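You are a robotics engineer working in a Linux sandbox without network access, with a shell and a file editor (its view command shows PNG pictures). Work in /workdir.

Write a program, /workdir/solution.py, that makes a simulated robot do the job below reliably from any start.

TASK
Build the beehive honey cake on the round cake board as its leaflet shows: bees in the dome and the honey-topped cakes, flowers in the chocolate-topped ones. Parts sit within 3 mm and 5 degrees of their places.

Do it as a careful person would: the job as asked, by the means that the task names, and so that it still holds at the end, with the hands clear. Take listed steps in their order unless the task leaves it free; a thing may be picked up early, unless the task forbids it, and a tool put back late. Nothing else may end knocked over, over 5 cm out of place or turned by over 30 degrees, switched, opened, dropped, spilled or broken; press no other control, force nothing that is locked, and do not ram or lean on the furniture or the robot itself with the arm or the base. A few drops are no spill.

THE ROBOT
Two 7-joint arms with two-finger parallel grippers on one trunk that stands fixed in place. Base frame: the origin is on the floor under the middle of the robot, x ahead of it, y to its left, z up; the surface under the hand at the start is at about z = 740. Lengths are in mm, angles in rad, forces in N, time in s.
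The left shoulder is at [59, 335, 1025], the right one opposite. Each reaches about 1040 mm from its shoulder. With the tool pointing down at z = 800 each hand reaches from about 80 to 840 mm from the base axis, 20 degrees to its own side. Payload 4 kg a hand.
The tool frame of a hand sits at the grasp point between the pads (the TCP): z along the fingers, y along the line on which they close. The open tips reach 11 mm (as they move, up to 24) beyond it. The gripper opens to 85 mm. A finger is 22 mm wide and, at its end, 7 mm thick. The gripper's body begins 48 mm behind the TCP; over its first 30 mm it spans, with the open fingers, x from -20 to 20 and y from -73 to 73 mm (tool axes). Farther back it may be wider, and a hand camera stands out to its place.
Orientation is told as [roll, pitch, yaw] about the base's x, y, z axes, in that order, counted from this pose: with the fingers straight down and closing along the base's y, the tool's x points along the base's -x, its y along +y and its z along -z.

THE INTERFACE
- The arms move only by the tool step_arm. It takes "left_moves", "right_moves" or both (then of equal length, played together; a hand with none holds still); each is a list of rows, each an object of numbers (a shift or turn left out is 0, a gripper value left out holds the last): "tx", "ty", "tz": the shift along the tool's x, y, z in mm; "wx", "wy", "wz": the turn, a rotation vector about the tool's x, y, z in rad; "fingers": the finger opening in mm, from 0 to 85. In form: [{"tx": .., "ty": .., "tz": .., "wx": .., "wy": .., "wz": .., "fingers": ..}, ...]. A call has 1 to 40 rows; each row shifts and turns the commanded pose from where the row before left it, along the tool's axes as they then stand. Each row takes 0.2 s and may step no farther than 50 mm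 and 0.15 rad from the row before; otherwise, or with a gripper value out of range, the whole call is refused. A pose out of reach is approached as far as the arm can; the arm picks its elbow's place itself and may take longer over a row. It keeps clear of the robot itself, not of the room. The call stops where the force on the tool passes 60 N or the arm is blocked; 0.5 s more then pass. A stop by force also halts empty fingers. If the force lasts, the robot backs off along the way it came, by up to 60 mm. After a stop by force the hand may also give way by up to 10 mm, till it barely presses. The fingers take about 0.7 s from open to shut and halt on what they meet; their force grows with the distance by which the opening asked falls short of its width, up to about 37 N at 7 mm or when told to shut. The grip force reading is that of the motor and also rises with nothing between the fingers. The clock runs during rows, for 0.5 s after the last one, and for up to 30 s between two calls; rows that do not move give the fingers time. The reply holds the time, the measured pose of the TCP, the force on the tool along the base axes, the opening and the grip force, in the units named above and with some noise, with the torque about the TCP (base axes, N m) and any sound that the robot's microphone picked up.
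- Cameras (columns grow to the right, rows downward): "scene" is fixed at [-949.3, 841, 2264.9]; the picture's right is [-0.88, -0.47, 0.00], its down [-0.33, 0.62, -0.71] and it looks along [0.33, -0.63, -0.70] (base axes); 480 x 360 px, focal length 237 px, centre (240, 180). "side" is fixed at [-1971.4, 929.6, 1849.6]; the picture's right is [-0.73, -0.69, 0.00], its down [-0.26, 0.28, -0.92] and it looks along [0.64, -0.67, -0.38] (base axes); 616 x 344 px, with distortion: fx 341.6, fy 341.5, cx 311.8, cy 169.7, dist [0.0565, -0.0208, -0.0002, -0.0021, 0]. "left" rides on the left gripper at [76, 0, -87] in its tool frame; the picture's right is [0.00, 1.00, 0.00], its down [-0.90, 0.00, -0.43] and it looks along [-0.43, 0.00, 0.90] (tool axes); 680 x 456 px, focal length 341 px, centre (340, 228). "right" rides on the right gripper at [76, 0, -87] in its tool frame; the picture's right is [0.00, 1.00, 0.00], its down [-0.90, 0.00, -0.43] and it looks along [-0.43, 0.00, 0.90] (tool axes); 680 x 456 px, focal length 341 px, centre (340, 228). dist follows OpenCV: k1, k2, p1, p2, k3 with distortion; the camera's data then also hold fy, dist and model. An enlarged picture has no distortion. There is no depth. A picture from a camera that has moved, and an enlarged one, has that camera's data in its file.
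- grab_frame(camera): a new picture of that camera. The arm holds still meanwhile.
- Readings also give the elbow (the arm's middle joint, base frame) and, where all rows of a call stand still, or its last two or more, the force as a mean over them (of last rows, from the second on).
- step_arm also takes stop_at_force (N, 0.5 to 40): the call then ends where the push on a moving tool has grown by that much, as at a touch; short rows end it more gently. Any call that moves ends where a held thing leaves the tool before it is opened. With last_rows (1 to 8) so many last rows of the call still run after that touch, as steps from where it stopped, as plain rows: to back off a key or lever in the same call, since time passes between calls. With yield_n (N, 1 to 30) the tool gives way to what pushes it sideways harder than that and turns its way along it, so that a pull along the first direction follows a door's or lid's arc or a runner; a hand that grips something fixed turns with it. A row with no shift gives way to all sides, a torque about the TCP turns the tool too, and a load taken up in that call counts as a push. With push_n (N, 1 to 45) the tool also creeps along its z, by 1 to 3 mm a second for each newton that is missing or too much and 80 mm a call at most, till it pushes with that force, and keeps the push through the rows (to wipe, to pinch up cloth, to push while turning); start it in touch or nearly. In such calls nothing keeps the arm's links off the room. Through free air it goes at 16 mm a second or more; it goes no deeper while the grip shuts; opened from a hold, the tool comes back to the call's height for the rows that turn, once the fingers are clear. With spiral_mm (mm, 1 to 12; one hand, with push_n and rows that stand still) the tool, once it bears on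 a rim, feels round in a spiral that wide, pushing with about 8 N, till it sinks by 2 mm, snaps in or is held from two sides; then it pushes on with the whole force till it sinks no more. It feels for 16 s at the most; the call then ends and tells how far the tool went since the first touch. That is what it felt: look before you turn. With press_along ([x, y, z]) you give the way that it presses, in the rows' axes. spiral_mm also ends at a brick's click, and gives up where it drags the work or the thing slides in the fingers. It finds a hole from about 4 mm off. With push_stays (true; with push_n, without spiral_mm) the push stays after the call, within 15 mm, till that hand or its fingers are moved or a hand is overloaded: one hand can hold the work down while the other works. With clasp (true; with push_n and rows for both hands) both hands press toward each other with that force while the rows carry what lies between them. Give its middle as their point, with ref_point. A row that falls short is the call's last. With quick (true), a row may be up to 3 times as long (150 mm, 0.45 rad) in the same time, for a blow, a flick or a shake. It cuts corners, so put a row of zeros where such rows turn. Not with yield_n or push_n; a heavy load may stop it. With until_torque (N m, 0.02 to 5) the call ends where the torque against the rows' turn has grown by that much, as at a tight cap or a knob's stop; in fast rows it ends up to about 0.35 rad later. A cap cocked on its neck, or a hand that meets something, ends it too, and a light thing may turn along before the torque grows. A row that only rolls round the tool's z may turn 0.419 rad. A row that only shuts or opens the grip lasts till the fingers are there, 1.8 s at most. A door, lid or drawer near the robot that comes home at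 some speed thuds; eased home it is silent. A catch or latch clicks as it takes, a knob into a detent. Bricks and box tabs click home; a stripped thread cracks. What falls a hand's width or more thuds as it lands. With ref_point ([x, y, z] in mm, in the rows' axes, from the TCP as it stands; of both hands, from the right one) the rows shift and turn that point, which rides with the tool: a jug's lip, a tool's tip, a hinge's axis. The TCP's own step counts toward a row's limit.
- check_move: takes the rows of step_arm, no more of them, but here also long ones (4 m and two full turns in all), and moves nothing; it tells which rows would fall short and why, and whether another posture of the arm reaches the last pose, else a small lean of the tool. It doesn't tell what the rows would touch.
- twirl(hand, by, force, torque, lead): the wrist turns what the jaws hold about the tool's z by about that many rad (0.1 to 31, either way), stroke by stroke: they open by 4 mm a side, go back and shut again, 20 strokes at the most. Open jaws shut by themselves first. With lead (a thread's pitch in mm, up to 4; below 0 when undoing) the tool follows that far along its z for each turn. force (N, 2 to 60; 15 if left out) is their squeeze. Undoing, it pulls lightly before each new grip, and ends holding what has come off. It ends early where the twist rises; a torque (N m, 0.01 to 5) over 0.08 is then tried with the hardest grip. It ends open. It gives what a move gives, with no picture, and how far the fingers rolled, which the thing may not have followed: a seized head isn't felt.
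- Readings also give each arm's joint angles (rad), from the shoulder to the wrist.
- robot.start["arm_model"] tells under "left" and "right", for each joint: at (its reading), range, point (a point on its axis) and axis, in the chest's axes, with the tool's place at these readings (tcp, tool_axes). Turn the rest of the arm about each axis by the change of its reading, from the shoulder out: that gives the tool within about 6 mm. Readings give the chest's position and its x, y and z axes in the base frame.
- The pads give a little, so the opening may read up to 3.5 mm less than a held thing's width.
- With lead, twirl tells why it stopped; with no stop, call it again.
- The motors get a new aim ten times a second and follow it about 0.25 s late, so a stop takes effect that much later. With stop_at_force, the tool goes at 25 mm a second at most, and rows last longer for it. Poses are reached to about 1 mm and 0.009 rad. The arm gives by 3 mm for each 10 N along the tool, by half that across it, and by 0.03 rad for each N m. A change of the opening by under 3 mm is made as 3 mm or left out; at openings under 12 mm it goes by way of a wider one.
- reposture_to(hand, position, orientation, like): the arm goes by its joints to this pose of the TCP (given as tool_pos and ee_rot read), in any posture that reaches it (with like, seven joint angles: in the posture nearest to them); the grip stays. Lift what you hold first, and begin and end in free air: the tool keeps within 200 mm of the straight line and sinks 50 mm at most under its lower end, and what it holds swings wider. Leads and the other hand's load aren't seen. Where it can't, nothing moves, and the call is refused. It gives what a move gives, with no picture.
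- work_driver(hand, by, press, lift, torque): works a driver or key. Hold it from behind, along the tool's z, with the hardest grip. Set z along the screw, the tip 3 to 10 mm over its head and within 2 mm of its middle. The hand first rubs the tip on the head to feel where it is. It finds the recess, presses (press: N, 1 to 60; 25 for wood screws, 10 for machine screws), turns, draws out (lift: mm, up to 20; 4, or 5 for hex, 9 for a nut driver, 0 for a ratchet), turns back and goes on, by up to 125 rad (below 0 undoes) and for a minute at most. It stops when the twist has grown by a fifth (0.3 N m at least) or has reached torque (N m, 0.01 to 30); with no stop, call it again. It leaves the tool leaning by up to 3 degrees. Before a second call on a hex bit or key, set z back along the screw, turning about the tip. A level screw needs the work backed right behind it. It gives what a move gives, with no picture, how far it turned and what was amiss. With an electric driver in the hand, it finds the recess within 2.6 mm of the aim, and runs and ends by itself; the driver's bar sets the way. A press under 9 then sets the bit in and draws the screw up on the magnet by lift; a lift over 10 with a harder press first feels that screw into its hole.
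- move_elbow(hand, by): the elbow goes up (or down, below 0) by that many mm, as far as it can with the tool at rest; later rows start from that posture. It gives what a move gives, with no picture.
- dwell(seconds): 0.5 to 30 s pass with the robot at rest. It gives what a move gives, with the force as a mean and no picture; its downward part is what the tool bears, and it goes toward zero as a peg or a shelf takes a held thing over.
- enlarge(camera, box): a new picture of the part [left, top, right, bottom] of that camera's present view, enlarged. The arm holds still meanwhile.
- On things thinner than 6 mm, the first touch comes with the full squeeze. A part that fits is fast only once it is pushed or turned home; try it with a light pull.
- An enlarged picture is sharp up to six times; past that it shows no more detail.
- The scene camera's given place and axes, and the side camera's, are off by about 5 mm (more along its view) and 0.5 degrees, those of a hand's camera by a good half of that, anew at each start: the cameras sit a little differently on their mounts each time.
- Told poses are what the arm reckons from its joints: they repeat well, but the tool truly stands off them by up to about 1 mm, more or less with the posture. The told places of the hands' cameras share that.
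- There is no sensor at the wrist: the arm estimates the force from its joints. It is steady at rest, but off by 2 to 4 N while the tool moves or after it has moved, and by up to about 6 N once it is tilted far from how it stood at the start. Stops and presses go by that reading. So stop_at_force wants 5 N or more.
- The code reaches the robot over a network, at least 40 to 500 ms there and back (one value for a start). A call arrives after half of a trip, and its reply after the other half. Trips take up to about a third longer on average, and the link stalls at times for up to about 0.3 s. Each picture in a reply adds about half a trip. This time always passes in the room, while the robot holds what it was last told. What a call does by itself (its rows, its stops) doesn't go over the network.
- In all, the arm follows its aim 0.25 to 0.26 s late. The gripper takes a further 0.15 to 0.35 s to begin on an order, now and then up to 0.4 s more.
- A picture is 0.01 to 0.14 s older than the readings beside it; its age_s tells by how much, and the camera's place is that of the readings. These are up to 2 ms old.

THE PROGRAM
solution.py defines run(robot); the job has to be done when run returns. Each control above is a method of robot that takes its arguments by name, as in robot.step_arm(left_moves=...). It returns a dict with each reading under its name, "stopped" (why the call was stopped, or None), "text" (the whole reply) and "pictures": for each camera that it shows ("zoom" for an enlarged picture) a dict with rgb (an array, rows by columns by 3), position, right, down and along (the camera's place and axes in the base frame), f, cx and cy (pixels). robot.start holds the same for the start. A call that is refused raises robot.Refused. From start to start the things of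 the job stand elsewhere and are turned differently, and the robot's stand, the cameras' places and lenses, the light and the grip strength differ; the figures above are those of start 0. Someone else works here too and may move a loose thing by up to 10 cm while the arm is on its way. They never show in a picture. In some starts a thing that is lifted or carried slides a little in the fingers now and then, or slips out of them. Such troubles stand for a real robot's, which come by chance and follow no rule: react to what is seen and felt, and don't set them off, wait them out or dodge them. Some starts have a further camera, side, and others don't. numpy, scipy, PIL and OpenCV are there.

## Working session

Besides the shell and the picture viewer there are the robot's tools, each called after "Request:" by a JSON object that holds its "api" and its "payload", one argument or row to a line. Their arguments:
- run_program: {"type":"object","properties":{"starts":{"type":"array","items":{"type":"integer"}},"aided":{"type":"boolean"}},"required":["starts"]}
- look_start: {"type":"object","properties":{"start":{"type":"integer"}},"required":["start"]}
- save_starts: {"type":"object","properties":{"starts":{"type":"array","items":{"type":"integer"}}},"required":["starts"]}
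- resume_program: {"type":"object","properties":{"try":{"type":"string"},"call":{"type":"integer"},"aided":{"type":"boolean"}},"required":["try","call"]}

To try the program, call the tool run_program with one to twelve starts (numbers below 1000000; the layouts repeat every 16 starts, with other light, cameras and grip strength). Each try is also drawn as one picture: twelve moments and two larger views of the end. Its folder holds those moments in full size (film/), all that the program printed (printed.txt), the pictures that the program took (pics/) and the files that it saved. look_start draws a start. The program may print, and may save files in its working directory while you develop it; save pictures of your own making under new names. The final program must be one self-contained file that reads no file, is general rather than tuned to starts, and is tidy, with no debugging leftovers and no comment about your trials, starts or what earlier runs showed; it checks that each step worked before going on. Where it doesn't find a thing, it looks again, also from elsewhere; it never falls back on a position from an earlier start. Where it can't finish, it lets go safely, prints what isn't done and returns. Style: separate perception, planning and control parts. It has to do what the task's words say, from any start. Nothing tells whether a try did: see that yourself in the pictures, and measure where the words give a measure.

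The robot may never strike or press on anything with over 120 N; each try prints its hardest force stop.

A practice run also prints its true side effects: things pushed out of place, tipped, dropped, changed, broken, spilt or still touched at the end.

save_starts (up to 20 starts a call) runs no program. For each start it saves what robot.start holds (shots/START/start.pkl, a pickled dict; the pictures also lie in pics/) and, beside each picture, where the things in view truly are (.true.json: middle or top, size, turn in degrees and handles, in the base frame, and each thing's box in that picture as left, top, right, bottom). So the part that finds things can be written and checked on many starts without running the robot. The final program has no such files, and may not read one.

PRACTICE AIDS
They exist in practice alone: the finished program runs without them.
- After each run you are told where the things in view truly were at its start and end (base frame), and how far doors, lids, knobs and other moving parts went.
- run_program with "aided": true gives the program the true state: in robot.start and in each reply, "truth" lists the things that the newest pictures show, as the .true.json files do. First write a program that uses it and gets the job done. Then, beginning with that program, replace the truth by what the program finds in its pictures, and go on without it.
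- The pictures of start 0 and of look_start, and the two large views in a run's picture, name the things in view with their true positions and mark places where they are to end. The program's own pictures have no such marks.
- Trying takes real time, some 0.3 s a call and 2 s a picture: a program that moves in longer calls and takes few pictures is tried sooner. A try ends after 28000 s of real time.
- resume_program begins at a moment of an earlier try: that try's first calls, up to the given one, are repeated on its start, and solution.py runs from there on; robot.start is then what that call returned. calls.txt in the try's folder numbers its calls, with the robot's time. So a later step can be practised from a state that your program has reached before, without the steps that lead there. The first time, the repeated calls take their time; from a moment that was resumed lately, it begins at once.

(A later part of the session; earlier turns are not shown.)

```bash
cd /workdir && wc -l src/*.py && cat src/00_geometry.py src/10_kit.py src/15_hand.py
```

```text
   109 src/00_geometry.py
   322 src/10_kit.py
    62 src/15_hand.py
   256 src/20_vision.py
   181 src/25_detect.py
   168 src/27_track.py
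    66 src/30_arm_model.py
   147 src/32_world.py
   242 src/34_steps.py
   148 src/40_control.py
   158 src/44_hands.py
   278 src/50_job.py
  2137 total
"""Builds the beehive honey cake on its board, in the order of the leaflet.

The file has six parts: geometry, the kit, perception, planning, control and the job.
Lengths are in mm, angles in rad, forces in N; poses are 4 x 4 matrices in the base frame.
"""
import copy
import itertools
from collections import Counter, namedtuple
from contextlib import suppress
from dataclasses import dataclass, replace

import cv2
import numpy as np
from scipy.spatial import ConvexHull, cKDTree
from scipy.spatial.transform import Rotation

# ======================================================================================
# Geometry
# ======================================================================================

X, Y, Z = np.eye(3)
TAU = 2 * np.pi
DEGREE = TAU / 360
norm = np.linalg.norm
inv = np.linalg.inv


def unit(vectors):
    vectors = np.asarray(vectors, float)
    return vectors / np.maximum(norm(vectors, axis=-1, keepdims=True), 1e-12)


def spin(vector):
    """Rotation matrix of a rotation vector."""
    return cv2.Rodrigues(np.asarray(vector, float))[0]


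def spin_vector(rotation):
    return Rotation.from_matrix(rotation[:3, :3]).as_rotvec()


def frame(position=(0, 0, 0), rotation=np.eye(3)):
    pose = np.eye(4)
    pose[:3, :3], pose[:3, 3] = rotation, position
    return pose


def level(position, yaw=0.0):
    return frame(position, spin(yaw * Z))


def shifted(pose, shift):
    return frame(pose[:3, 3] + shift, pose[:3, :3])


def apply(pose, points):
    return np.asarray(points, float) @ pose[:3, :3].T + pose[:3, 3]


def wrap(angle, period=TAU):
    return (angle + period / 2) % period - period / 2


def heading(angles):
    """Level unit vectors at these angles from the x axis."""
    angles = np.asarray(angles, float)
    return np.stack([np.cos(angles), np.sin(angles), np.zeros_like(angles)], -1)


def around(count):
    return np.arange(count) * TAU / count


def swing(source, target):
    """Rotation vector of the shortest turn from one direction to another."""
    axis = np.cross(source, target)
    return unit(axis) * np.arctan2(norm(axis), source @ target)


def tilt_of(pose):
    return np.arccos(np.clip(pose[2, 2], -1, 1))


def yaw_of(pose):
    """The part of a pose's rotation that is a turn about z."""
    return np.arctan2(pose[1, 0] - pose[0, 1], pose[0, 0] + pose[1, 1])


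def flat_distance(a, b):
    return norm(np.asarray(a)[..., :2] - np.asarray(b)[..., :2], axis=-1)


def corners(xs, ys, zs):
    return np.array(list(itertools.product(xs, ys, zs)), float)


def glide(start, end, stride, turns=0, via=None):
    """Poses from start to end in steps no longer than the stride, optionally by way of a point.
    The z axis swings the short way; the twist about it gets that many extra turns."""
    lean = swing(start[:3, 2], end[:3, 2])
    twist = yaw_of((spin(lean) @ start[:3, :3]).T @ end[:3, :3]) + turns * TAU
    points = np.array([start[:3, 3], start[:3, 3] if via is None else via, end[:3, 3]])
    run = np.r_[0, np.cumsum(norm(np.diff(points, axis=0), axis=1) + 1e-6)]
    count = int(max(run[-1] / stride, np.hypot(norm(lean), twist) / 0.14)) + 1
    return [frame([np.interp(share * run[-1], run, values) for values in points.T],
                  spin(share * lean) @ start[:3, :3] @ spin(share * twist * Z))
            for share in np.arange(1, count + 1) / count]


# ======================================================================================
# The kit: shapes of the parts, the board, the rack and the hand
# ======================================================================================

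TABLE = 740.0
BOARD_HEIGHT, POCKET_CIRCLE, POCKET_DEPTH = 26, 91, 6
RACK_HEIGHT, RACK_HOLES = 24, np.outer(np.arange(-3, 4), 45 * X)

# Tones of a picture in which outlines are sought; ANY stands for a step of any colour.
BRIGHT, ORANGE, PURPLE, WARM, ANY = range(5)

Outline = namedtuple("Outline", "points tangents falling tones")


class Piece:
    """A convex, one-coloured piece of a shape. Its tone is above (sign 1) or below
    (sign -1) that of what surrounds it. A flat piece faces up. Pieces that blend show no
    outline against one another."""

    def __init__(self, vertices, tone=None, sign=1, samples=40, blends=False):
        self.vertices, self.tone, self.sign, self.samples = vertices, tone, sign, samples
        self.centre, self.blends = vertices.mean(0), blends
        self.flat = np.ptp(vertices[:, 2]) < 1e-6
        if not self.flat:
            self.faces = np.unique(ConvexHull(vertices).equations.round(4), axis=0)

    def outline(self, eye):
        along = unit(self.centre - eye)
        across = unit(np.cross(along, np.eye(3)[np.argmin(abs(along))]))
        rays = self.vertices - eye
        image = rays @ np.c_[across, np.cross(along, across)] / (rays @ along)[:, None]
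        hull = cv2.convexHull(np.float32(1000 * image), returnPoints=False).ravel()
        loop = np.r_[hull, hull[0]]
        run = np.r_[0, np.cumsum(norm(np.diff(image[loop], axis=0), axis=1))]
        at = np.interp((np.arange(self.samples) + 0.5) / self.samples * run[-1],
                       run, np.arange(len(loop)))
        first, second = (self.vertices[loop[at.astype(int) + i]] for i in (0, 1))
        points = first + (at % 1)[:, None] * (second - first)
        return Outline(points, unit(second - first), self.sign * unit(points - self.centre),
                       np.full(self.samples, self.tone))

    def hides(self, points, eye):
        """Which of the points have this piece between them and the eye."""
        start = points @ self.faces[:, :3].T + self.faces[:, 3] + 0.15
        slope = self.faces[:, :3] @ eye + self.faces[:, 3] + 0.15 - start
        crossing = -start / np.where(slope == 0, 1e-9, slope)
        enter = np.where(slope < 0, crossing, 0).max(1)
        leave = np.where(slope >= 0, crossing, 1).min(1)
        return np.maximum(enter, 0) < np.minimum(leave, 1)


class Shape:
    WAYS = unit(np.vstack([Z, -Z, *(heading(around(24)) + rise * Z
                                    for rise in (-1.7, -0.6, 0, 0.6, 1.7))]))

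    def __init__(self, *pieces):
        self.pieces = pieces
        self.cloud = cloud = np.vstack([piece.vertices for piece in pieces])
        self.reach = norm(cloud, axis=1).max()
        self.extents = (self.WAYS @ cloud.T).max(1)
        self.hull = Piece(cloud[np.unique(np.argmax(self.WAYS @ cloud.T, axis=1))])
        self.squash = np.eye(4)

    def pinched(self, tool, share):
        """The shape as a hand at that pose in its frame narrows it, to that share of its width."""
        shape = copy.copy(self)
        shape.squash = tool @ np.diag([1, share, 1, 1]) @ inv(tool)
        return shape

    def distance(self, pose, points):
        """How far points lie outside the shape's hull."""
        return (apply(inv(pose), points) @ self.WAYS.T - self.extents).max(-1)

    def outline(self, pose, eye):
        """The outlines seen from the eye, in the base frame."""
        pose = pose @ self.squash
        eye = apply(inv(pose), eye)
        drawn = [piece for piece in self.pieces if piece.tone is not None]
        points, tangents, falling, tones = map(
            np.concatenate, zip(*(piece.outline(eye) for piece in drawn)))
        counts = [piece.samples for piece in drawn]
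        owners = np.repeat([-1 if piece.flat else self.pieces.index(piece) for piece in drawn],
                           counts)
        seen = np.repeat([not piece.flat or unit(eye - piece.centre)[2] > 0.3
                          for piece in drawn], counts)
        beyond = points + np.repeat([[piece.blends] for piece in drawn], counts, 0) * (points - eye)
        for index, piece in enumerate(self.pieces):
            others = seen & (owners >= 0) & (owners != index)
            if not piece.flat and others.any():
                seen[others] = ~piece.hides((beyond if piece.blends else points)[others], eye)
        turn = pose[:3, :3].T
        return Outline(apply(pose, points[seen]), tangents[seen] @ turn, falling[seen] @ turn,
                       tones[seen])


def lathe(*profile, sides=72):
    """Vertices of a solid of revolution from its (radius, z) profile."""
    return np.vstack([radius * heading(around(sides)) + z * Z for radius, z in profile])


def hexagon(*profile):
    """Vertices of a six-sided solid with flats facing x, from its (apothem, z) profile."""
    return np.vstack([apothem / np.cos(TAU / 12) * heading(around(6) + TAU / 12) + z * Z
                      for apothem, z in profile])


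def ellipsoid(radius, half_length, start=-1.0, end=1.0):
    """Vertices of the slice of an ellipsoid round z between two shares of its half length."""
    low, high = np.arcsin([start, end])
    latitudes = np.linspace(low, high, 2 + int((high - low) / 0.35))
    return lathe(*zip(radius * np.cos(latitudes), half_length * np.sin(latitudes)), sides=18)


def rests(height, yaws=(0.0,), lie=np.eye(3)):
    """Poses in which a thing rests on a surface, with its origin at that height."""
    return [frame(height * Z, spin(yaw * Z) @ lie) for yaw in yaws]


@dataclass(eq=False)
class Kind:
    """A sort of thing. Cakes have their origin under their middle, toppers in their head,
    the board and the rack in the middle of their top."""
    name: str
    shape: Shape
    radius: float
    height: float            # of the top over the origin
    cue: Piece               # its rough outline from above, as it rests on a surface
    rests: list
    count: int = 1
    folds: int = 0           # its symmetry about z; 0 if it is round
    bore: float = 0.0        # radius of a ring's hole
    tip: float = 0.0         # depth of a topper's point under the origin
    seat: float = 0.0        # height of a topper's origin over the mouth of its hole
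    waist: float = 0.0       # height at which a cake is gripped
    bite: float = 5.5        # how far the pads reach below the point that they grip
    squeezes: tuple = (4.4, 6, 7.5)   # how far under its width the fingers close, tried in turn

    @property
    def middle(self):
        return (0 if self.tip else self.height / 2) * Z

    @property
    def grip(self):
        """The least force that holds it safely."""
        return 0.7 if self.tip else 1.1

    @property
    def held_inside(self):
        """Whether it is a ring too wide for the fingers to span."""
        return self.radius > 40

    @property
    def shows_yaw(self):
        """Whether its outline tells how it is turned."""
        return bool(self.folds and not self.bore)

    @property
    def yaws(self):
        """The turns about z that leave it looking the same."""
        return around(self.folds or 24)


def deviation(kind, pose, wanted):
    """How far (mm) and by what angle a part's pose is off another, given its symmetry."""
    local = inv(wanted) @ pose
    twist = wrap(yaw_of(local), TAU / kind.folds) if kind.folds else 0.0
    return norm(apply(local, kind.middle) - kind.middle), np.hypot(tilt_of(local), twist)


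def within(limits, kind, pose, wanted):
    return np.less(deviation(kind, pose, wanted), limits).all()


def layer(name, radius, bore=0.0, folds=0):
    pieces = [Piece(lathe((radius - 1.05, 14.35), (radius - 2.4, 16)), BRIGHT, samples=60),
              Piece(lathe((radius - 1, 0), (radius, 2), (radius, 12.5), sides=24))]
    if bore:
        pieces.append(Piece(lathe((bore - 0.12, 15.8)), BRIGHT, -1, 60))
    return Kind(name, Shape(*pieces), radius, 16, Piece(lathe((radius - 1, 15)), BRIGHT, 1, 120),
                rests(0), folds=folds, bore=bore, waist=8, squeezes=(5.7, 7.2, 8.5))


def dome():
    arc = np.linspace(0, 1.32, 9)
    skin = lathe((19.3, 0), (20, 2), *zip(20 * np.cos(arc), 8 + 14.15 * np.sin(arc)), sides=48)
    shape = Shape(Piece(skin, ANY, samples=60), Piece(lathe((4.15, 21.7)), BRIGHT, -1, 16),
                  Piece(lathe((2.73, 20.1)), BRIGHT, -1, 16))
    return Kind("dome", shape, 20, 22, Piece(lathe((20.5, 10)), ORANGE, 1, 60), rests(0),
                waist=5.5, bite=3.5, squeezes=(4, 5.5, 7))


def comb(name, tone):
    shape = Shape(Piece(hexagon((21.66, 29), (21.66, 30.65), (20.35, 32)), tone, samples=72),
                  Piece(hexagon((21.6, 0), (21.6, 28)), ANY, samples=48, blends=True),
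                  Piece(hexagon((3.95, 31.8)), BRIGHT, -1, 18))
    return Kind(name, shape, 22, 32, Piece(lathe((23, 30)), tone, 1, 60),
                rests(0, around(36)[:6]), count=3, folds=6, waist=19, bite=10)


def stick(top, tip):
    return Piece(lathe((2, top), (2, 1.5 - tip), (0.8, -tip), sides=16), ANY, samples=44)


def bee():
    lengthwise = spin(TAU / 4 * Y).T
    borders = np.array([-11.45, -9.3, -7.6, -2.93, -0.4, 2.26, 4.7, 8.83, 11.45]) / 11.45
    pieces = [Piece(ellipsoid(6.92, 11.45, start, end) @ lengthwise,
                    *((BRIGHT, -1) if i % 2 else (ORANGE, 1)), samples=14)
              for i, (start, end) in enumerate(zip(borders, borders[1:]))]
    wing = apply(frame((-1.75, 3.65, 8.1), spin(-0.254 * Z) @ spin(0.27 * Y) @ spin(0.574 * X)),
                 ellipsoid(1, 1) * (6.12, 3.33, 0.7))
    pieces += [Piece(wing * (1, side, 1), ANY, samples=36) for side in (1, -1)]
    lying = [pose for side in (1, -1) for pose in rests(7, around(16), spin(side * TAU / 4 * X))]
    return Kind("sugar bee", Shape(*pieces, stick(-6, 23.8)), 11.5, 10.5,
                Piece(lathe((8.5, 8)), ORANGE), lying + rests(24, around(12)),
                count=4, folds=1, tip=24, seat=6, squeezes=np.arange(0.1, 3.3, 0.3))


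def flower():
    petal = apply(frame(6.82 * X, spin(-0.2 * Y)), ellipsoid(1, 1) * (5.12, 4.54, 2.44))
    pieces = [Piece(petal @ spin(yaw * Z), ANY, samples=26, blends=True) for yaw in around(5)]
    pieces += [Piece(ellipsoid(3.52, 2.35) + 1.93 * Z, ORANGE, samples=20),
               Piece(lathe((7.7, -1.5), (7.7, -8.66), (5, -10.5), sides=24), ANY, samples=36)]
    lying = [pose for roll in (0, TAU / 10)
             for pose in rests(10, around(16), spin(72 * DEGREE * Y) @ spin(roll * Z))]
    return Kind("sugar flower", Shape(*pieces, stick(-10, 27.7)), 11.2, 4,
                Piece(lathe((10, 27.5)), PURPLE), rests(27.7, around(20)[:4]) + lying,
                count=3, folds=5, tip=27.7, seat=10, bite=6.5, squeezes=np.arange(0.35, 3.3, 0.3))


def board():
    rim = lathe((125.1, -BOARD_HEIGHT), (126.1, -24), (126.1, -1), (125.1, 0), sides=120)
    shape = Shape(Piece(rim, WARM, samples=90), Piece(lathe((60.2, -0.6)), BRIGHT, -1, 72),
                  *(Piece(hexagon((23.3, -1.2)) + POCKET_CIRCLE * way, BRIGHT, -1, 36)
                    for way in heading(around(6))))
    return Kind("board", shape, 126, 0, Piece(lathe((128, 20)), WARM, 1, 160),
                rests(BOARD_HEIGHT, np.arange(-120, -60, 3) * DEGREE), folds=6)


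def rack():
    sides = (-155, 155), (-19, 19)
    shape = Shape(Piece(corners(*sides, (0,)), ORANGE, samples=90),
                  Piece(corners(*sides, (-RACK_HEIGHT, 0))),
                  *(Piece(lathe((2.4, 0), sides=16) + hole, BRIGHT, -1, 12) for hole in RACK_HOLES))
    return Kind("rack", shape, 155, 0, Piece(corners(*sides, (RACK_HEIGHT,)), ORANGE, 1, 160),
                rests(RACK_HEIGHT, np.arange(-4, 5) * DEGREE), folds=2)


DOORWAY = layer("doorway layer", 58, 30, folds=1)
LAYERS = [DOORWAY, layer("widest plain layer", 55, 27), layer("wide layer", 50, 23),
          layer("medium layer", 44, 19), layer("narrow layer", 37, 14), layer("solid layer", 29)]
HONEY, CHOCOLATE = comb("honey-topped cake", ORANGE), comb("chocolate-topped cake", PURPLE)
DOME, BEE, FLOWER, BOARD, RACK = dome(), bee(), flower(), board(), rack()
PARTS = [*LAYERS, HONEY, CHOCOLATE, DOME, BEE, FLOWER]
KINDS = [BOARD, RACK, *PARTS]


@dataclass(eq=False)
class Thing:
    kind: Kind
    pose: np.ndarray
    base: "Thing" = None     # what it was put on or into; None on the table
    studied: bool = False    # whether its doorway was seen since it last moved
    lost: bool = False       # whether it has to be searched for

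    @property
    def position(self):
        return self.pose[:3, 3]

    @property
    def hull(self):
        return apply(self.pose, self.kind.shape.hull.vertices)

    @property
    def top(self):
        return apply(self.pose, self.kind.height * Z)

    @property
    def floor(self):
        """The height of what it rests on."""
        return TABLE if self.base is None else self.base.top[2]

    @property
    def in_hole(self):
        """Whether it is a topper that sits in the hole of a cake."""
        return bool(self.kind.tip and self.base and tilt_of(self.pose) < 0.2
                    and norm(self.position - self.base.top - self.kind.seat * Z) < 4)

    def hides(self, points, eye):
        back = inv(self.pose)
        return self.kind.shape.hull.hides(apply(back, points), apply(back, eye))

    def disown(self, points):
        """Those of the measured points that are too far off to lie on it."""
        return points[self.kind.shape.distance(self.pose, points) > 14]


@dataclass(eq=False)
class Place:
    """Where the leaflet wants a part, in the board's frame, and the part chosen for it."""
    kind: Kind
    point: np.ndarray
    below: "Place" = None
    part: Thing = None


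def leaflet():
    """All places in the leaflet's order: the hive from the bottom up, the honey-topped cakes,
    the chocolate-topped ones, the bees and the flowers. All parts are turned like the board."""
    def atop(place, kind):
        return Place(kind, place.point + (place.kind.height + kind.seat) * Z, place)

    hive = [Place(DOORWAY, -POCKET_DEPTH * Z)]
    for kind in (*LAYERS[1:], DOME):
        hive.append(atop(hive[-1], kind))
    honeys, chocolates = ([Place(kind, POCKET_CIRCLE * heading(angle * DEGREE) - POCKET_DEPTH * Z)
                           for angle in angles]
                          for kind, angles in ((HONEY, (120, 0, 240)), (CHOCOLATE, (60, 180, 300))))
    return [*hive, *honeys, *chocolates, *(atop(cake, BEE) for cake in (hive[-1], *honeys)),
            *(atop(cake, FLOWER) for cake in chocolates)]


FULL_GAP = 85.0
POINTING_DOWN = np.diag([-1.0, 1.0, -1.0])


def fingertip(gap):
    """How far the fingertips reach beyond the TCP at an opening."""
    return np.interp(gap, (0, 15, 30, 45, 60, 72, 85), (24.3, 24.2, 23.4, 21.7, 18.9, 15.7, 11))


def pad_shape(gap):
    """Both pads in the tool frame, as they look, with their rounded ends."""
    end = fingertip(gap) + 0.7
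    profile = [(6 + 5 * np.cos(angle), end - 5 + 5 * np.sin(angle))
               for angle in np.linspace(0, TAU / 4, 6)] + [(11, end - 37)]
    pad = np.vstack([corners((-x, x), gap / 2 + np.array([0.15, 6.75]), (z,)) for x, z in profile])
    return Shape(*(Piece(pad * (1, side, 1), ANY, samples=80) for side in (1, -1)))


def finger_hulls(gap):
    """Convex point sets, in the tool frame, that cover the gripper in its own camera's view."""
    tip, half = fingertip(gap), gap / 2
    finger = [corners((-11, 11), (half, half + 7), (tip - 38, tip + 1)),
              corners((-10, 10), (half + 6, half + 15), (tip - 38, tip - 5)),
              np.vstack([corners((-20, 20), (half - 2, half + 18), (tip - 54, tip - 36)),
                         corners((-20, 20), (4, 22), (-82, -70))]),
              np.vstack([corners((-15, 15), (half + 10, half + 33), (tip - 60, tip - 42)),
                         corners((-15, 15), (45, 75), (-85, -80))])]
    palm = corners((-20, 20), (-42, 42), (-75, -50))
    return [palm] + [points * (1, side, 1) for points in finger for side in (1, -1)]


def both_sides(balls):
    return np.vstack([balls, np.array(balls) * (1, -1, 1, 1)])


def pad_balls(gap):
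    """Balls (x, y, z, radius) in the tool frame that cover the ends of the fingers."""
    tip, half = fingertip(gap), gap / 2
    return both_sides([(x, half + 3.5, tip - 3.5, 3.5) for x in (-7.5, -2.5, 2.5, 7.5)]
                      + [(x, half + 6.5, tip - up, 7) for x in (-4, 4) for up in (12, 22, 32)])


def body_balls(gap):
    """Balls that cover the rest of the hand, its camera and the wrist."""
    tip, half = fingertip(gap), gap / 2
    links = [(x, half + out, tip - up, 14) for x in (-6, 6) for out, up in ((8, 50), (19, 56))]
    palm = [(0, 34 + half / 2, -56, 19), (0, 55, -80, 20), (0, 20, -70, 24), (57, 24, -152, 30)]
    return np.vstack([both_sides(links + palm),
                      [(83, 0, -98, 24), (52, 0, -108, 24), (-38, 0, -99, 23), (0, 0, -100, 36),
                       (0, 0, -135, 42), (0, 0, -180, 48), (0, 0, -240, 52), (0, 0, -310, 60)]])


def hand_balls(gap):
    return np.vstack([pad_balls(gap), body_balls(gap)])


def pad_bottom(tools, gaps):
    """The height of the pads' lowest corner at these tool poses."""
    x, y, z, height = np.moveaxis(tools[..., 2, :], -1, 0)
    return height + fingertip(gaps) * z - 11 * abs(x) - (gaps / 2 + 11) * abs(y)
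```

```bash
cd /workdir && cat src/30_arm_model.py src/32_world.py src/34_steps.py
```

```text
# ======================================================================================
# Planning
# ======================================================================================


class Linkage:
    """An arm's joints and links, from the robot's own model of them."""

    home = np.array([-0.65, 0.12, 0, 1.72, 0, 1.3, 0])   # at rest to the side, the elbow up

    def __init__(self, model, chest):
        self.zero, self.limits = np.array(model["at"]), np.array(model["range"])
        self.points, self.axes = apply(chest, model["point"]), unit(model["axis"]) @ chest[:3, :3].T
        self.tool = chest @ frame(model["tcp"], np.array(model["tool_axes"]).T)
        self.shoulder = self.points[1]
        chain = np.vstack([self.points[[1, 3, 5]], self.tool[:3, 3]])
        self.upper, self.fore, self.hand = norm(np.diff(chain, axis=0), axis=1)

    def forward(self, joints):
        """The tool's pose at these joint angles, and the Jacobian (m and rad)."""
        moved, axes, points = np.eye(4), [], []
        for axis, point, angle in zip(self.axes, self.points, joints - self.zero):
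            axes.append(moved[:3, :3] @ axis)
            points.append(apply(moved, point))
            turn = spin(angle * axis)
            moved = moved @ frame(point - turn @ point, turn)
        tool = moved @ self.tool
        return tool, np.c_[np.cross(axes, tool[:3, 3] - points) / 1000, axes].T

    def follow(self, joints, poses, margin):
        """The joint angles after the tool has passed these poses, or None if a joint would
        come nearer to its limit than the margin."""
        margin = min(margin, self.play(joints) - 0.05)
        for pose in poses:
            before = joints
            for _ in range(2):
                tool, rates = self.forward(joints)
                error = np.r_[(pose[:3, 3] - tool[:3, 3]) / 1000, spin_vector(pose @ inv(tool))]
                joints = joints + rates.T @ np.linalg.solve(rates @ rates.T + 1e-5 * np.eye(6), error)
            if self.play(joints) < margin or norm(joints - before) > 1:
                return None
        return joints

    def play(self, joints):
        """How far the joints are from their limits, and the elbow and the wrist from straight."""
        return min(*(joints - self.limits[:, 0]), *(self.limits[:, 1] - joints),
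                   joints[3] - 0.1, joints[5] - 0.05)

    def strain(self, tools):
        """How awkward these tool poses are with the elbow up: 0 at ease, infinite out of reach."""
        span = tools[..., :3, 3] - self.hand * tools[..., :3, 2] - self.shoulder
        length, along = norm(span, axis=-1, keepdims=True), unit(span)
        foot = (self.upper ** 2 - self.fore ** 2 + length ** 2) / (2 * length)
        up = unit(Z - along * along[..., 2:])
        forearm = unit(span - foot * along - up * np.sqrt(np.maximum(self.upper ** 2 - foot ** 2, 0)))
        x, y, z = np.einsum("...i,...ij->j...", forearm, tools[..., :3, :3])
        hinges = (unit(np.cross(forearm, tools[..., :3, 2])) * np.cross(up, along)).sum(-1)
        stretch = length[..., 0] / (self.upper + self.fore)
        terms = [(stretch, (0.4, 0.5, 0.9, 0.96, 0.982), (1.5, 0, 0, 0.5, 1.5)),
                 (np.arctan2(np.hypot(x, y), z), (0.3, 0.7, 1.6, 1.85), (1.5, 0, 0, 1.5)),
                 (abs(np.arctan2(y, x)), (0, 2.0, 2.7), (0, 0.2, 1.5)),
                 (hinges, (-0.7, 0, 1.01), (1, 0, 0)),
                 (span[..., 0], (130, 200, 1000), (1, 0, 0))]
        return sum(np.interp(*term, left=np.inf, right=np.inf) for term in terms)


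def placed(poses, balls):
    """Balls given in a moving frame, at these poses of it."""
    poses = np.asarray(poses)
    centres = balls[..., :3] @ poses[..., :3, :3].swapaxes(-1, -2) + poses[..., None, :3, 3]
    return np.concatenate([centres, np.broadcast_to(balls[..., 3:], centres[..., :1].shape)], -1)


def headroom(balls):
    """How high over the table each set of balls is."""
    return (balls[..., 2] - balls[..., 3]).min(-1) - TABLE


class World:
    """What stands on the table: the things of the kit, and pillars round everything else."""

    AMPLE = 30.0             # more room than this is not told apart

    def __init__(self):
        self.things = []
        self.set_clutter([])

    def set_clutter(self, tops):
        cells = [(x, y, z) for x, y, top in tops for z in np.arange(top, TABLE - CELL / 2, -CELL)]
        self.tops, self.clutter = np.reshape(tops, (-1, 3)), cKDTree(np.reshape(cells, (-1, 3)))

    def all_of(self, kind):
        return [thing for thing in self.things if thing.kind is kind]

    def lacks(self, kind):
        return len(self.all_of(kind)) < kind.count

    def resting_on(self, base):
        return [thing for thing in self.things if thing.base is base]

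    def besides(self, thing):
        return [other for other in self.things if other is not thing]

    def under(self, thing):
        """The highest thing that lies beneath this one's middle; None for the table."""
        middle = apply(thing.pose, thing.kind.middle)
        below = [other for other in self.besides(thing)
                 if other.top[2] < middle[2] and not self.bears(thing, other)
                 and other.kind.shape.distance(other.pose, (*middle[:2], other.top[2] - 10)) < 0]
        return max(below, key=lambda other: other.top[2], default=None)

    def bears(self, base, thing):
        return thing.base is not None and (thing.base is base or self.bears(base, thing.base))

    def taking_up(self, part, site):
        """The other things that lie where the part is to go."""
        return [thing for thing in self.resting_on(site.base) if thing is not part
                and flat_distance(thing.position, site.poses[0][:3, 3])
                < thing.kind.radius + part.kind.radius + 4]

    def loose_near(self, part):
        """The parts on the table that may be in a hand's way to this one, the nearest first."""
        apart = {other: flat_distance(other.position, part.position) - other.kind.radius
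                 for other in self.besides(part) if other.kind in PARTS and not other.base}
        return sorted((other for other in apart if apart[other] < 90 + part.kind.radius), key=apart.get)

    def forget(self, thing):
        for load in self.resting_on(thing):
            self.forget(load)
        self.things.remove(thing)

    def correct(self, thing, pose):
        """Takes a new measurement of a thing; what it carries goes along."""
        for load in self.resting_on(thing):
            self.correct(load, pose @ inv(thing.pose) @ load.pose)
        thing.pose = pose

    def room(self, balls, without=()):
        """The least room that each set of balls has; the table doesn't count."""
        if balls.size > 200_000:
            return np.concatenate([self.room(half, without) for half in np.array_split(balls, 2)])
        points, radii = balls[..., :3].reshape(-1, 3), balls[..., 3].ravel()
        apart = self.clutter.query(points, distance_upper_bound=radii.max(initial=0) + 40)[0]
        apart -= CELL / 3
        for thing in self.things:
            if thing not in without:
                low, high, pad = thing.hull.min(0), thing.hull.max(0), radii[:, None] + self.AMPLE
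                near = ((points > low - pad) & (points < high + pad)).all(1)
                apart[near] = np.minimum(apart[near],
                                         thing.kind.shape.distance(thing.pose, points[near]))
        return np.minimum(apart - radii, self.AMPLE).reshape(balls.shape[:-1]).min(-1)

    def room_around(self, part):
        return self.room(np.r_[part.position, 20][None], [part])

    def free_spots(self, part, count):
        """Roomy points of the table, well apart, as near as may be to where both arms reach."""
        points = corners(range(380, 701, 20), range(-400, 461, 20), (TABLE,))
        room = self.room(np.c_[points + 10 * Z, np.full(len(points), part.kind.radius + 25)][:, None],
                         [part])
        spots = []
        for index in np.argsort(flat_distance(points, (520, 0)) - 15 * room):
            if room[index] > 0 and all(norm(points[index] - spot) > 140 for spot in spots):
                spots.append(points[index])
        return spots[:count]


def ways(start, goal, stride=35.0):
    """Paths from one tool pose to another that go up, across and down; low ones come first."""
    middle = (start[:3, 3] + goal[:3, 3]) / 2
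    detours = itertools.product((0, 35, 70, 110, 160, 220, 290), (0, 120, 240))
    for rise, back in sorted(detours, key=lambda detour: detour[0] + detour[1] / 2):
        cruise = min(start[2, 3], goal[2, 3]) + rise
        first, last = (shifted(pose, max(0, cruise - pose[2, 3]) * Z) for pose in (start, goal))
        via = np.r_[middle[0] - back, middle[1], (first[2, 3] + last[2, 3]) / 2]
        up = glide(start, first, stride) + [first] if cruise > start[2, 3] else []
        down = [last] + glide(last, goal, stride) if cruise > goal[2, 3] else []
        for across in sorted((glide(first, last, stride, turns, via) for turns in (0, 1, -1)),
                             key=len)[:2]:
            yield up + across + down


def route(world, linkage, joints, start, goal, balls, without=(), margin=0.05):
    """A free path that the arm can follow, and the joint angles at its end; or None."""
    ends = placed([start, goal], balls)
    at_ends = np.minimum(world.room(ends, without), headroom(ends)) - 2
    for path in ways(start, goal):
        swept = placed(path, balls)
        away = flat_distance(swept[:, None, 0], ends[:, 0])
        needed = np.minimum(20, (at_ends + 0.2 * away).min(1))
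        if (np.minimum(world.room(swept, without), headroom(swept)) >= needed).all():
            end = linkage.follow(joints, path, margin)
            if end is not None:
                return path, end
    return None


def viewpoints(world, arm, target, eyes):
    """Tool poses that show the target from one of the eyes, as (cost, pose); the best first."""
    forward = unit((target - arm.linkage.shoulder) * (1, 1, 0))
    turns = [spin(lean * np.cross(forward, Z)) @ spin(yaw * Z) @ POINTING_DOWN
             for lean in (-0.2, 0, 0.3, 0.6, 0.85) for yaw in around(16)]
    tools = np.array([frame(eye - turn @ arm.camera.mount[:3, 3], turn)
                      for eye in eyes for turn in turns])
    right, down, along = (inv(tools @ arm.camera.mount) @ np.r_[target, 1]).T[:3]
    aside = np.maximum(abs(right) / 0.7, abs(down + 0.25 * along) / 0.25) / np.maximum(along, 1)
    balls = placed(tools, hand_balls(FULL_GAP))
    free = (aside < 1) & (np.minimum(world.room(balls), headroom(balls)) > 22)
    costs = np.where(free, arm.linkage.strain(tools) + aside, np.inf)
    costs += np.repeat(np.arange(len(eyes)), len(turns)) * 0.3
    return [(costs[index], tools[index]) for index in np.argsort(costs)[:6] if costs[index] < np.inf]


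LEANS = np.array([0, 15, 26, 35, 42, 48, 55, 62]) * DEGREE
FINGER_PLAY = 4.0            # room between an open finger and the part
PAD_LIFT = 1.4               # least height of the pads over what the part rests on
HOVER = 50.0                 # height from which the hand comes straight down
STEP_COST = 3.0              # what one more transfer counts for against awkwardness

# Holds inside a ring: the tool's lean, where its tip is (off the ring's axis, over its foot), and
# where a finger's back meets the wall (off the closing line, behind the finger's face).
RING_HOLDS = [(0, (0, 9.5), (11, 7)), (20, (3.5, 5.8), (8, 13)), (26, (6.5, 7.8), (8, 13)),
              (35, (9, 8.8), (6, 13))]

Pinch = namedtuple("Pinch", "centre axis width spread cost")
Grasp = namedtuple("Grasp", "tool width loose cost")    # the openings in touch and clear of it
Step = namedtuple("Step", "arm grasp site pose cost")


@dataclass(eq=False)
class Site:
    """Poses in which a part can rest at one spot, measured from the first of the anchors that
    is in view. A topper may be let go that high over its seat, to slide down its hole."""
    poses: list
    base: Thing = None
    anchors: tuple = ()
    drop: float = 0.0
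    cost: float = 0.0

    @property
    def floor(self):
        return TABLE if self.base is None else self.base.top[2]


def hole_site(kind, cake, yaws, cost=0.0):
    poses = [level(cake.top + kind.seat * Z, yaw) for yaw in yaws]
    return Site(poses, cake, (cake,), kind.tip - kind.seat - 6 if cake.kind is not DOME else 2, cost)


def goal_site(place, board):
    yaws = yaw_of(board.pose) + place.kind.yaws
    if place.kind.tip:
        return hole_site(place.kind, place.below.part, yaws)
    anchors = (board, place.below.part) if place.below else (board,)
    return Site([level(apply(board.pose, place.point), yaw) for yaw in yaws], anchors[-1], anchors)


def holder_sites(world, part):
    """The holes of the placed cakes in which a topper can stand to be taken anew."""
    own = HONEY if part.kind is BEE else CHOCOLATE
    return [hole_site(part.kind, cake, around(24), 2.0 * (cake.kind is not own))
            for cake in world.all_of(HONEY) + world.all_of(CHOCOLATE)
            if part.kind.tip and cake.base and set(world.resting_on(cake)) <= {part}]


def table_lies(part):
    """How a part may be laid down: as it rests by itself. A topper that lies stays as it is,
    or is righted some way from its back and left to settle."""
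    kind, tilt = part.kind, tilt_of(part.pose)
    if not kind.tip or tilt < 0.6:
        return [next(rest for rest in kind.rests if not kind.tip or rest[2, 2] < 0.8)]
    axis = unit(swing(part.pose[:3, 2], Z))
    turns = [spin(min(tilt - 1.2, angle) * axis) for angle in (1.45, 1.1)] if tilt > 1.9 else [np.eye(3)]
    return [frame(-(kind.shape.cloud @ turn[2]).min() * Z, turn) for turn in turns @ part.pose[:3, :3]]


def table_sites(world, part):
    """Free spots where a part can be laid down, turned, to be taken anew."""
    return [Site([level(spot, yaw) @ lie for yaw in around(16)], drop=part.kind.tip / 4)
            for spot in world.free_spots(part, 3) for lie in table_lies(part)]


def closing_along(axis, lean):
    """The rotation of a tool that closes along a level axis and leans about it."""
    return spin(lean * axis) @ np.c_[np.cross(Z, axis), axis, -Z]


def pinches(kind, pose):
    """The level lines along which the fingers can close on a cake, or on a topper's head."""
    sideways = pose[:3, 0] if abs(pose[2, 2]) > 0.8 else np.cross(Z, pose[:3, 2])
    first, waist = np.arctan2(sideways[1], sideways[0]), apply(pose, kind.waist * Z)
    if kind.tip:
        cloud = apply(pose, np.vstack([piece.vertices for piece in kind.shape.pieces[:-1]]))
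        for axis in heading(first + around(20)[:10]):
            along = cloud @ axis
            near, far = (cloud[abs(along - end) < 0.3].mean(0) for end in (min(along), max(along)))
            spread, width = norm(np.cross(far - near, axis)) / 2, np.ptp(along)
            yield Pinch((near + far) / 2, axis, width, spread,
                        0.4 * spread + 0.25 * flat_distance((near + far) / 2, pose[:3, 3]))
    else:
        for axis in heading(first + kind.yaws[:len(kind.yaws) // 2]):
            yield Pinch(waist, axis, 2 * kind.radius, 0, 0)


def inner_grasps(kind):
    """Ways to hold a ring with the backs of the fingers against the wall of its hole."""
    for axis, (lean, (ahead, up), (aside, behind)) in itertools.product(heading(around(24)), RING_HOLDS):
        if kind is DOORWAY and abs(axis[1]) > 0.72:
            continue
        width = 2 * (np.sqrt(kind.bore ** 2 - aside ** 2) - behind)
        for signed in {lean, -lean}:
            turn = closing_along(axis, signed * DEGREE)
            tip = ahead * unit(turn[:, 2] * (1, 1, 0)) + up * Z
            yield Grasp(frame(tip - fingertip(width) * turn[:, 2], turn), width,
                        max(width - 2 * FINGER_PLAY - 1, 0), lean / 20)


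def spares_stick(kind, grasp):
    """Whether a topper's stick stays clear of the pads."""
    x, y, z = apply(inv(grasp.tool), np.outer(np.linspace(-7, -kind.tip, 12), Z)).T
    return ((abs(x) > 14) | (abs(y) < grasp.width / 2 - 2.5) | (z > fingertip(grasp.width) + 2)).all()


def outer_grasps(kind, pose, floor):
    """Ways to hold a part between the fingers, for each pinch and each lean of the tool."""
    back = inv(pose)
    for pinch in pinches(kind, pose):
        bite = min(kind.bite, pinch.centre[2] - floor - PAD_LIFT - 0.1)
        gaps = pinch.width, pinch.width + 2 * FINGER_PLAY
        for axis, lean in itertools.product((pinch.axis, -pinch.axis), np.r_[LEANS, -LEANS[1:]]):
            if lean and pinch.spread > 4.2:
                continue
            turn, sine, cosine = closing_along(axis, lean), abs(np.sin(lean)), np.cos(lean)
            depth = max(bite / (sine + cosine), (bite - 11 * sine) / cosine)
            if lean:
                offsets = [(np.sign(-turn[2, 0]) * (11 - (bite - depth * cosine) / sine), 0)]
            else:
                offsets = [(share * (9.5 - pinch.spread), abs(share))
                           for share in ((0, -0.5, 0.5, -1, 1) if kind.tip else (0,))]
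            for offset, cost in offsets:
                point = pinch.centre - turn @ (offset, 0, fingertip(pinch.width) - depth)
                grasp = Grasp(back @ frame(point, turn), *gaps, pinch.cost + cost + abs(lean))
                if not kind.tip or spares_stick(kind, grasp):
                    yield grasp


def grasps_of(kind, pose, floor):
    """Ways to hold a part that rests so, with the tool's pose in the part's frame."""
    return inner_grasps(kind) if kind.held_inside else outer_grasps(kind, pose, floor)


def efforts(world, arms, part, site, grasps):
    """The costs of taking the part from a site and of putting it there, by arm, pose and grasp."""
    widths = np.array([grasp.width for grasp in grasps])
    tools = np.array(site.poses)[:, None] @ np.array([grasp.tool for grasp in grasps])
    drops = np.maximum(site.floor + PAD_LIFT - pad_bottom(tools, widths), 0)
    tools[..., 2, 3] += drops
    hovering = tools.copy()
    hovering[..., 2, 3] += HOVER
    costs = np.array([arm.linkage.strain(tools) + arm.linkage.strain(hovering) for arm in arms]) / 2
    costs[:, (drops > site.drop + 0.6) | (tools[..., 2, 2] > -0.4)] = np.inf
    tried = np.nonzero(np.isfinite(costs).any(0))
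    gaps, which = np.unique([round(grasp.loose) for grasp in grasps], return_inverse=True)
    pads, bodies = (placed(tools[tried], np.array([balls(gap) for gap in gaps])[which[tried[1]]])
                    for balls in (pad_balls, body_balls))
    room = np.min([world.room(pads, [part, site.base]), world.room(bodies, [part]) - 2,
                   headroom(bodies) - 2], axis=0)
    sight = unit(tools[tried][:, :3, :3] @ (-76, 0, 107))
    costs[:, tried[0], tried[1]] += (np.interp(room, (0.3, 2, 5, 10, 20), (5, 3, 1.2, 0.3, 0), np.inf)
                                     + np.interp(-sight[:, 2], (0, 0.2, 0.7), (3, 0.8, 0)))
    return np.where(drops > 0.6, np.inf, costs), costs + 0.12 * drops + site.cost


def ranked_steps(world, arms, part, goals, stops, grip=None):
    """The next transfer of a part that is to reach one of the goal sites, perhaps by way of the
    stops, in the order of the whole chain's cost. The grip is (arm, grasp) if it is held."""
    kind, sites = part.kind, [*goals, *stops]
    grasps = [grip[1]] if grip else list(grasps_of(kind, part.pose, part.floor))
    if grip:
        opening = np.array([[0 if arm is grip[0] else np.inf] for arm in arms])
    else:
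        opening = efforts(world, arms, part, Site([part.pose], part.base), grasps)[0][:, 0]
    possible = np.isfinite(opening).any(0)
    grasps, opening = list(itertools.compress(grasps, possible)), opening[:, possible]
    if not grasps:
        return []
    lies = {site: site.poses[0][2, 2].round(1) for site in sites}
    meant_for = [np.nan] * len(grasps)
    for lie, site in {lies[site]: site for site in stops}.items():
        grasps += [grasp for grasp in grasps_of(kind, site.poses[0], site.floor) if grasp.cost < 2]
        meant_for += [lie] * (len(grasps) - len(meant_for))
    takes, puts = (np.concatenate(costs, axis=1) for costs in
                   zip(*(efforts(world, arms, part, site, grasps) for site in sites)))
    puts += [grasp.cost for grasp in grasps]
    targets = [(site, pose) for site in sites for pose in site.poses]
    takes[:, np.not_equal.outer([lies[site] for site, _ in targets], meant_for)] = np.inf
    remaining = np.array([0 if site in goals else np.inf for site, _ in targets])
    for _ in range(3):
        onward = (puts + remaining[:, None]).min(1, keepdims=True)
        remaining = np.minimum(remaining, STEP_COST + (takes + onward).min((0, 2)))
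    totals = opening[:, None] + (puts + remaining[:, None])[..., :opening.shape[1]]
    best = zip(*np.unravel_index(np.argsort(totals, axis=None)[:400], totals.shape))
    return [Step(arms[a], grasps[g], *targets[t], totals[a, t, g])
            for a, t, g in best if totals[a, t, g] < np.inf]


def laden_balls(kind, grasp):
    """Balls that cover the hand and the part in it."""
    load = apply(inv(grasp.tool), kind.shape.hull.vertices)
    return np.vstack([hand_balls(grasp.width), np.c_[load, np.ones(len(load))]])


def letting_go(site, pose, grasp):
    """The tool's pose when it lets a part go over that pose, with the pads clear of the floor."""
    tool = pose @ grasp.tool
    return shifted(tool, max(0.5, site.floor + PAD_LIFT - pad_bottom(tool, grasp.width)) * Z)


def workable(world, part, step, held):
    """Whether the arm's joints can go through the whole transfer."""
    arm, grasp, joints, start = step.arm, step.grasp, step.arm.joints, step.arm.aim
    legs = [(part.pose @ grasp.tool, hand_balls(grasp.loose)),
            (letting_go(step.site, step.pose, grasp), laden_balls(part.kind, grasp))]
    for tool, balls in legs[held:]:
        hover = shifted(tool, HOVER * Z)
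        found = route(world, arm.linkage, joints, start, hover, balls, [part], 0.05 if held else 0.12)
        if not found or arm.linkage.follow(found[1], glide(hover, tool, 20), 0.05) is None:
            return False
        joints, start = found[1], hover
    return True


def plan_step(world, arms, part, goals, grip=None, made=(), failed=()):
    """The best workable transfer toward the goals, or None. Stops are only weighed if going
    straight is awkward. Further stops after those made, and grasps like those that failed,
    come last."""
    def cost(step):
        alike = sum(norm(spin_vector(inv(other.grasp.tool) @ step.grasp.tool)) < 0.3 for other in failed)
        return step.cost + 1.5 * alike + len(made) * (step.site not in goals) + 0.4 * step.arm.at_home

    holders, best = holder_sites(world, part), None
    for stops, enough in (([], 1), (holders, 2), (holders + table_sites(world, part), 0)):
        steps = sorted(ranked_steps(world, arms, part, goals, stops, grip), key=cost)
        best = next((step for step in steps[:12] + steps[12::12] if (not best or cost(step) < cost(best))
                     and workable(world, part, step, grip is not None)), best)
        if best and cost(best) < enough * (STEP_COST + 1):
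            break
    return best


def misplacement(place, board):
    """How far (mm) and by what angle a place's part is off it; a topper, off its cake's hole."""
    return deviation(place.kind, place.part.pose, goal_site(place, board).poses[0])
```

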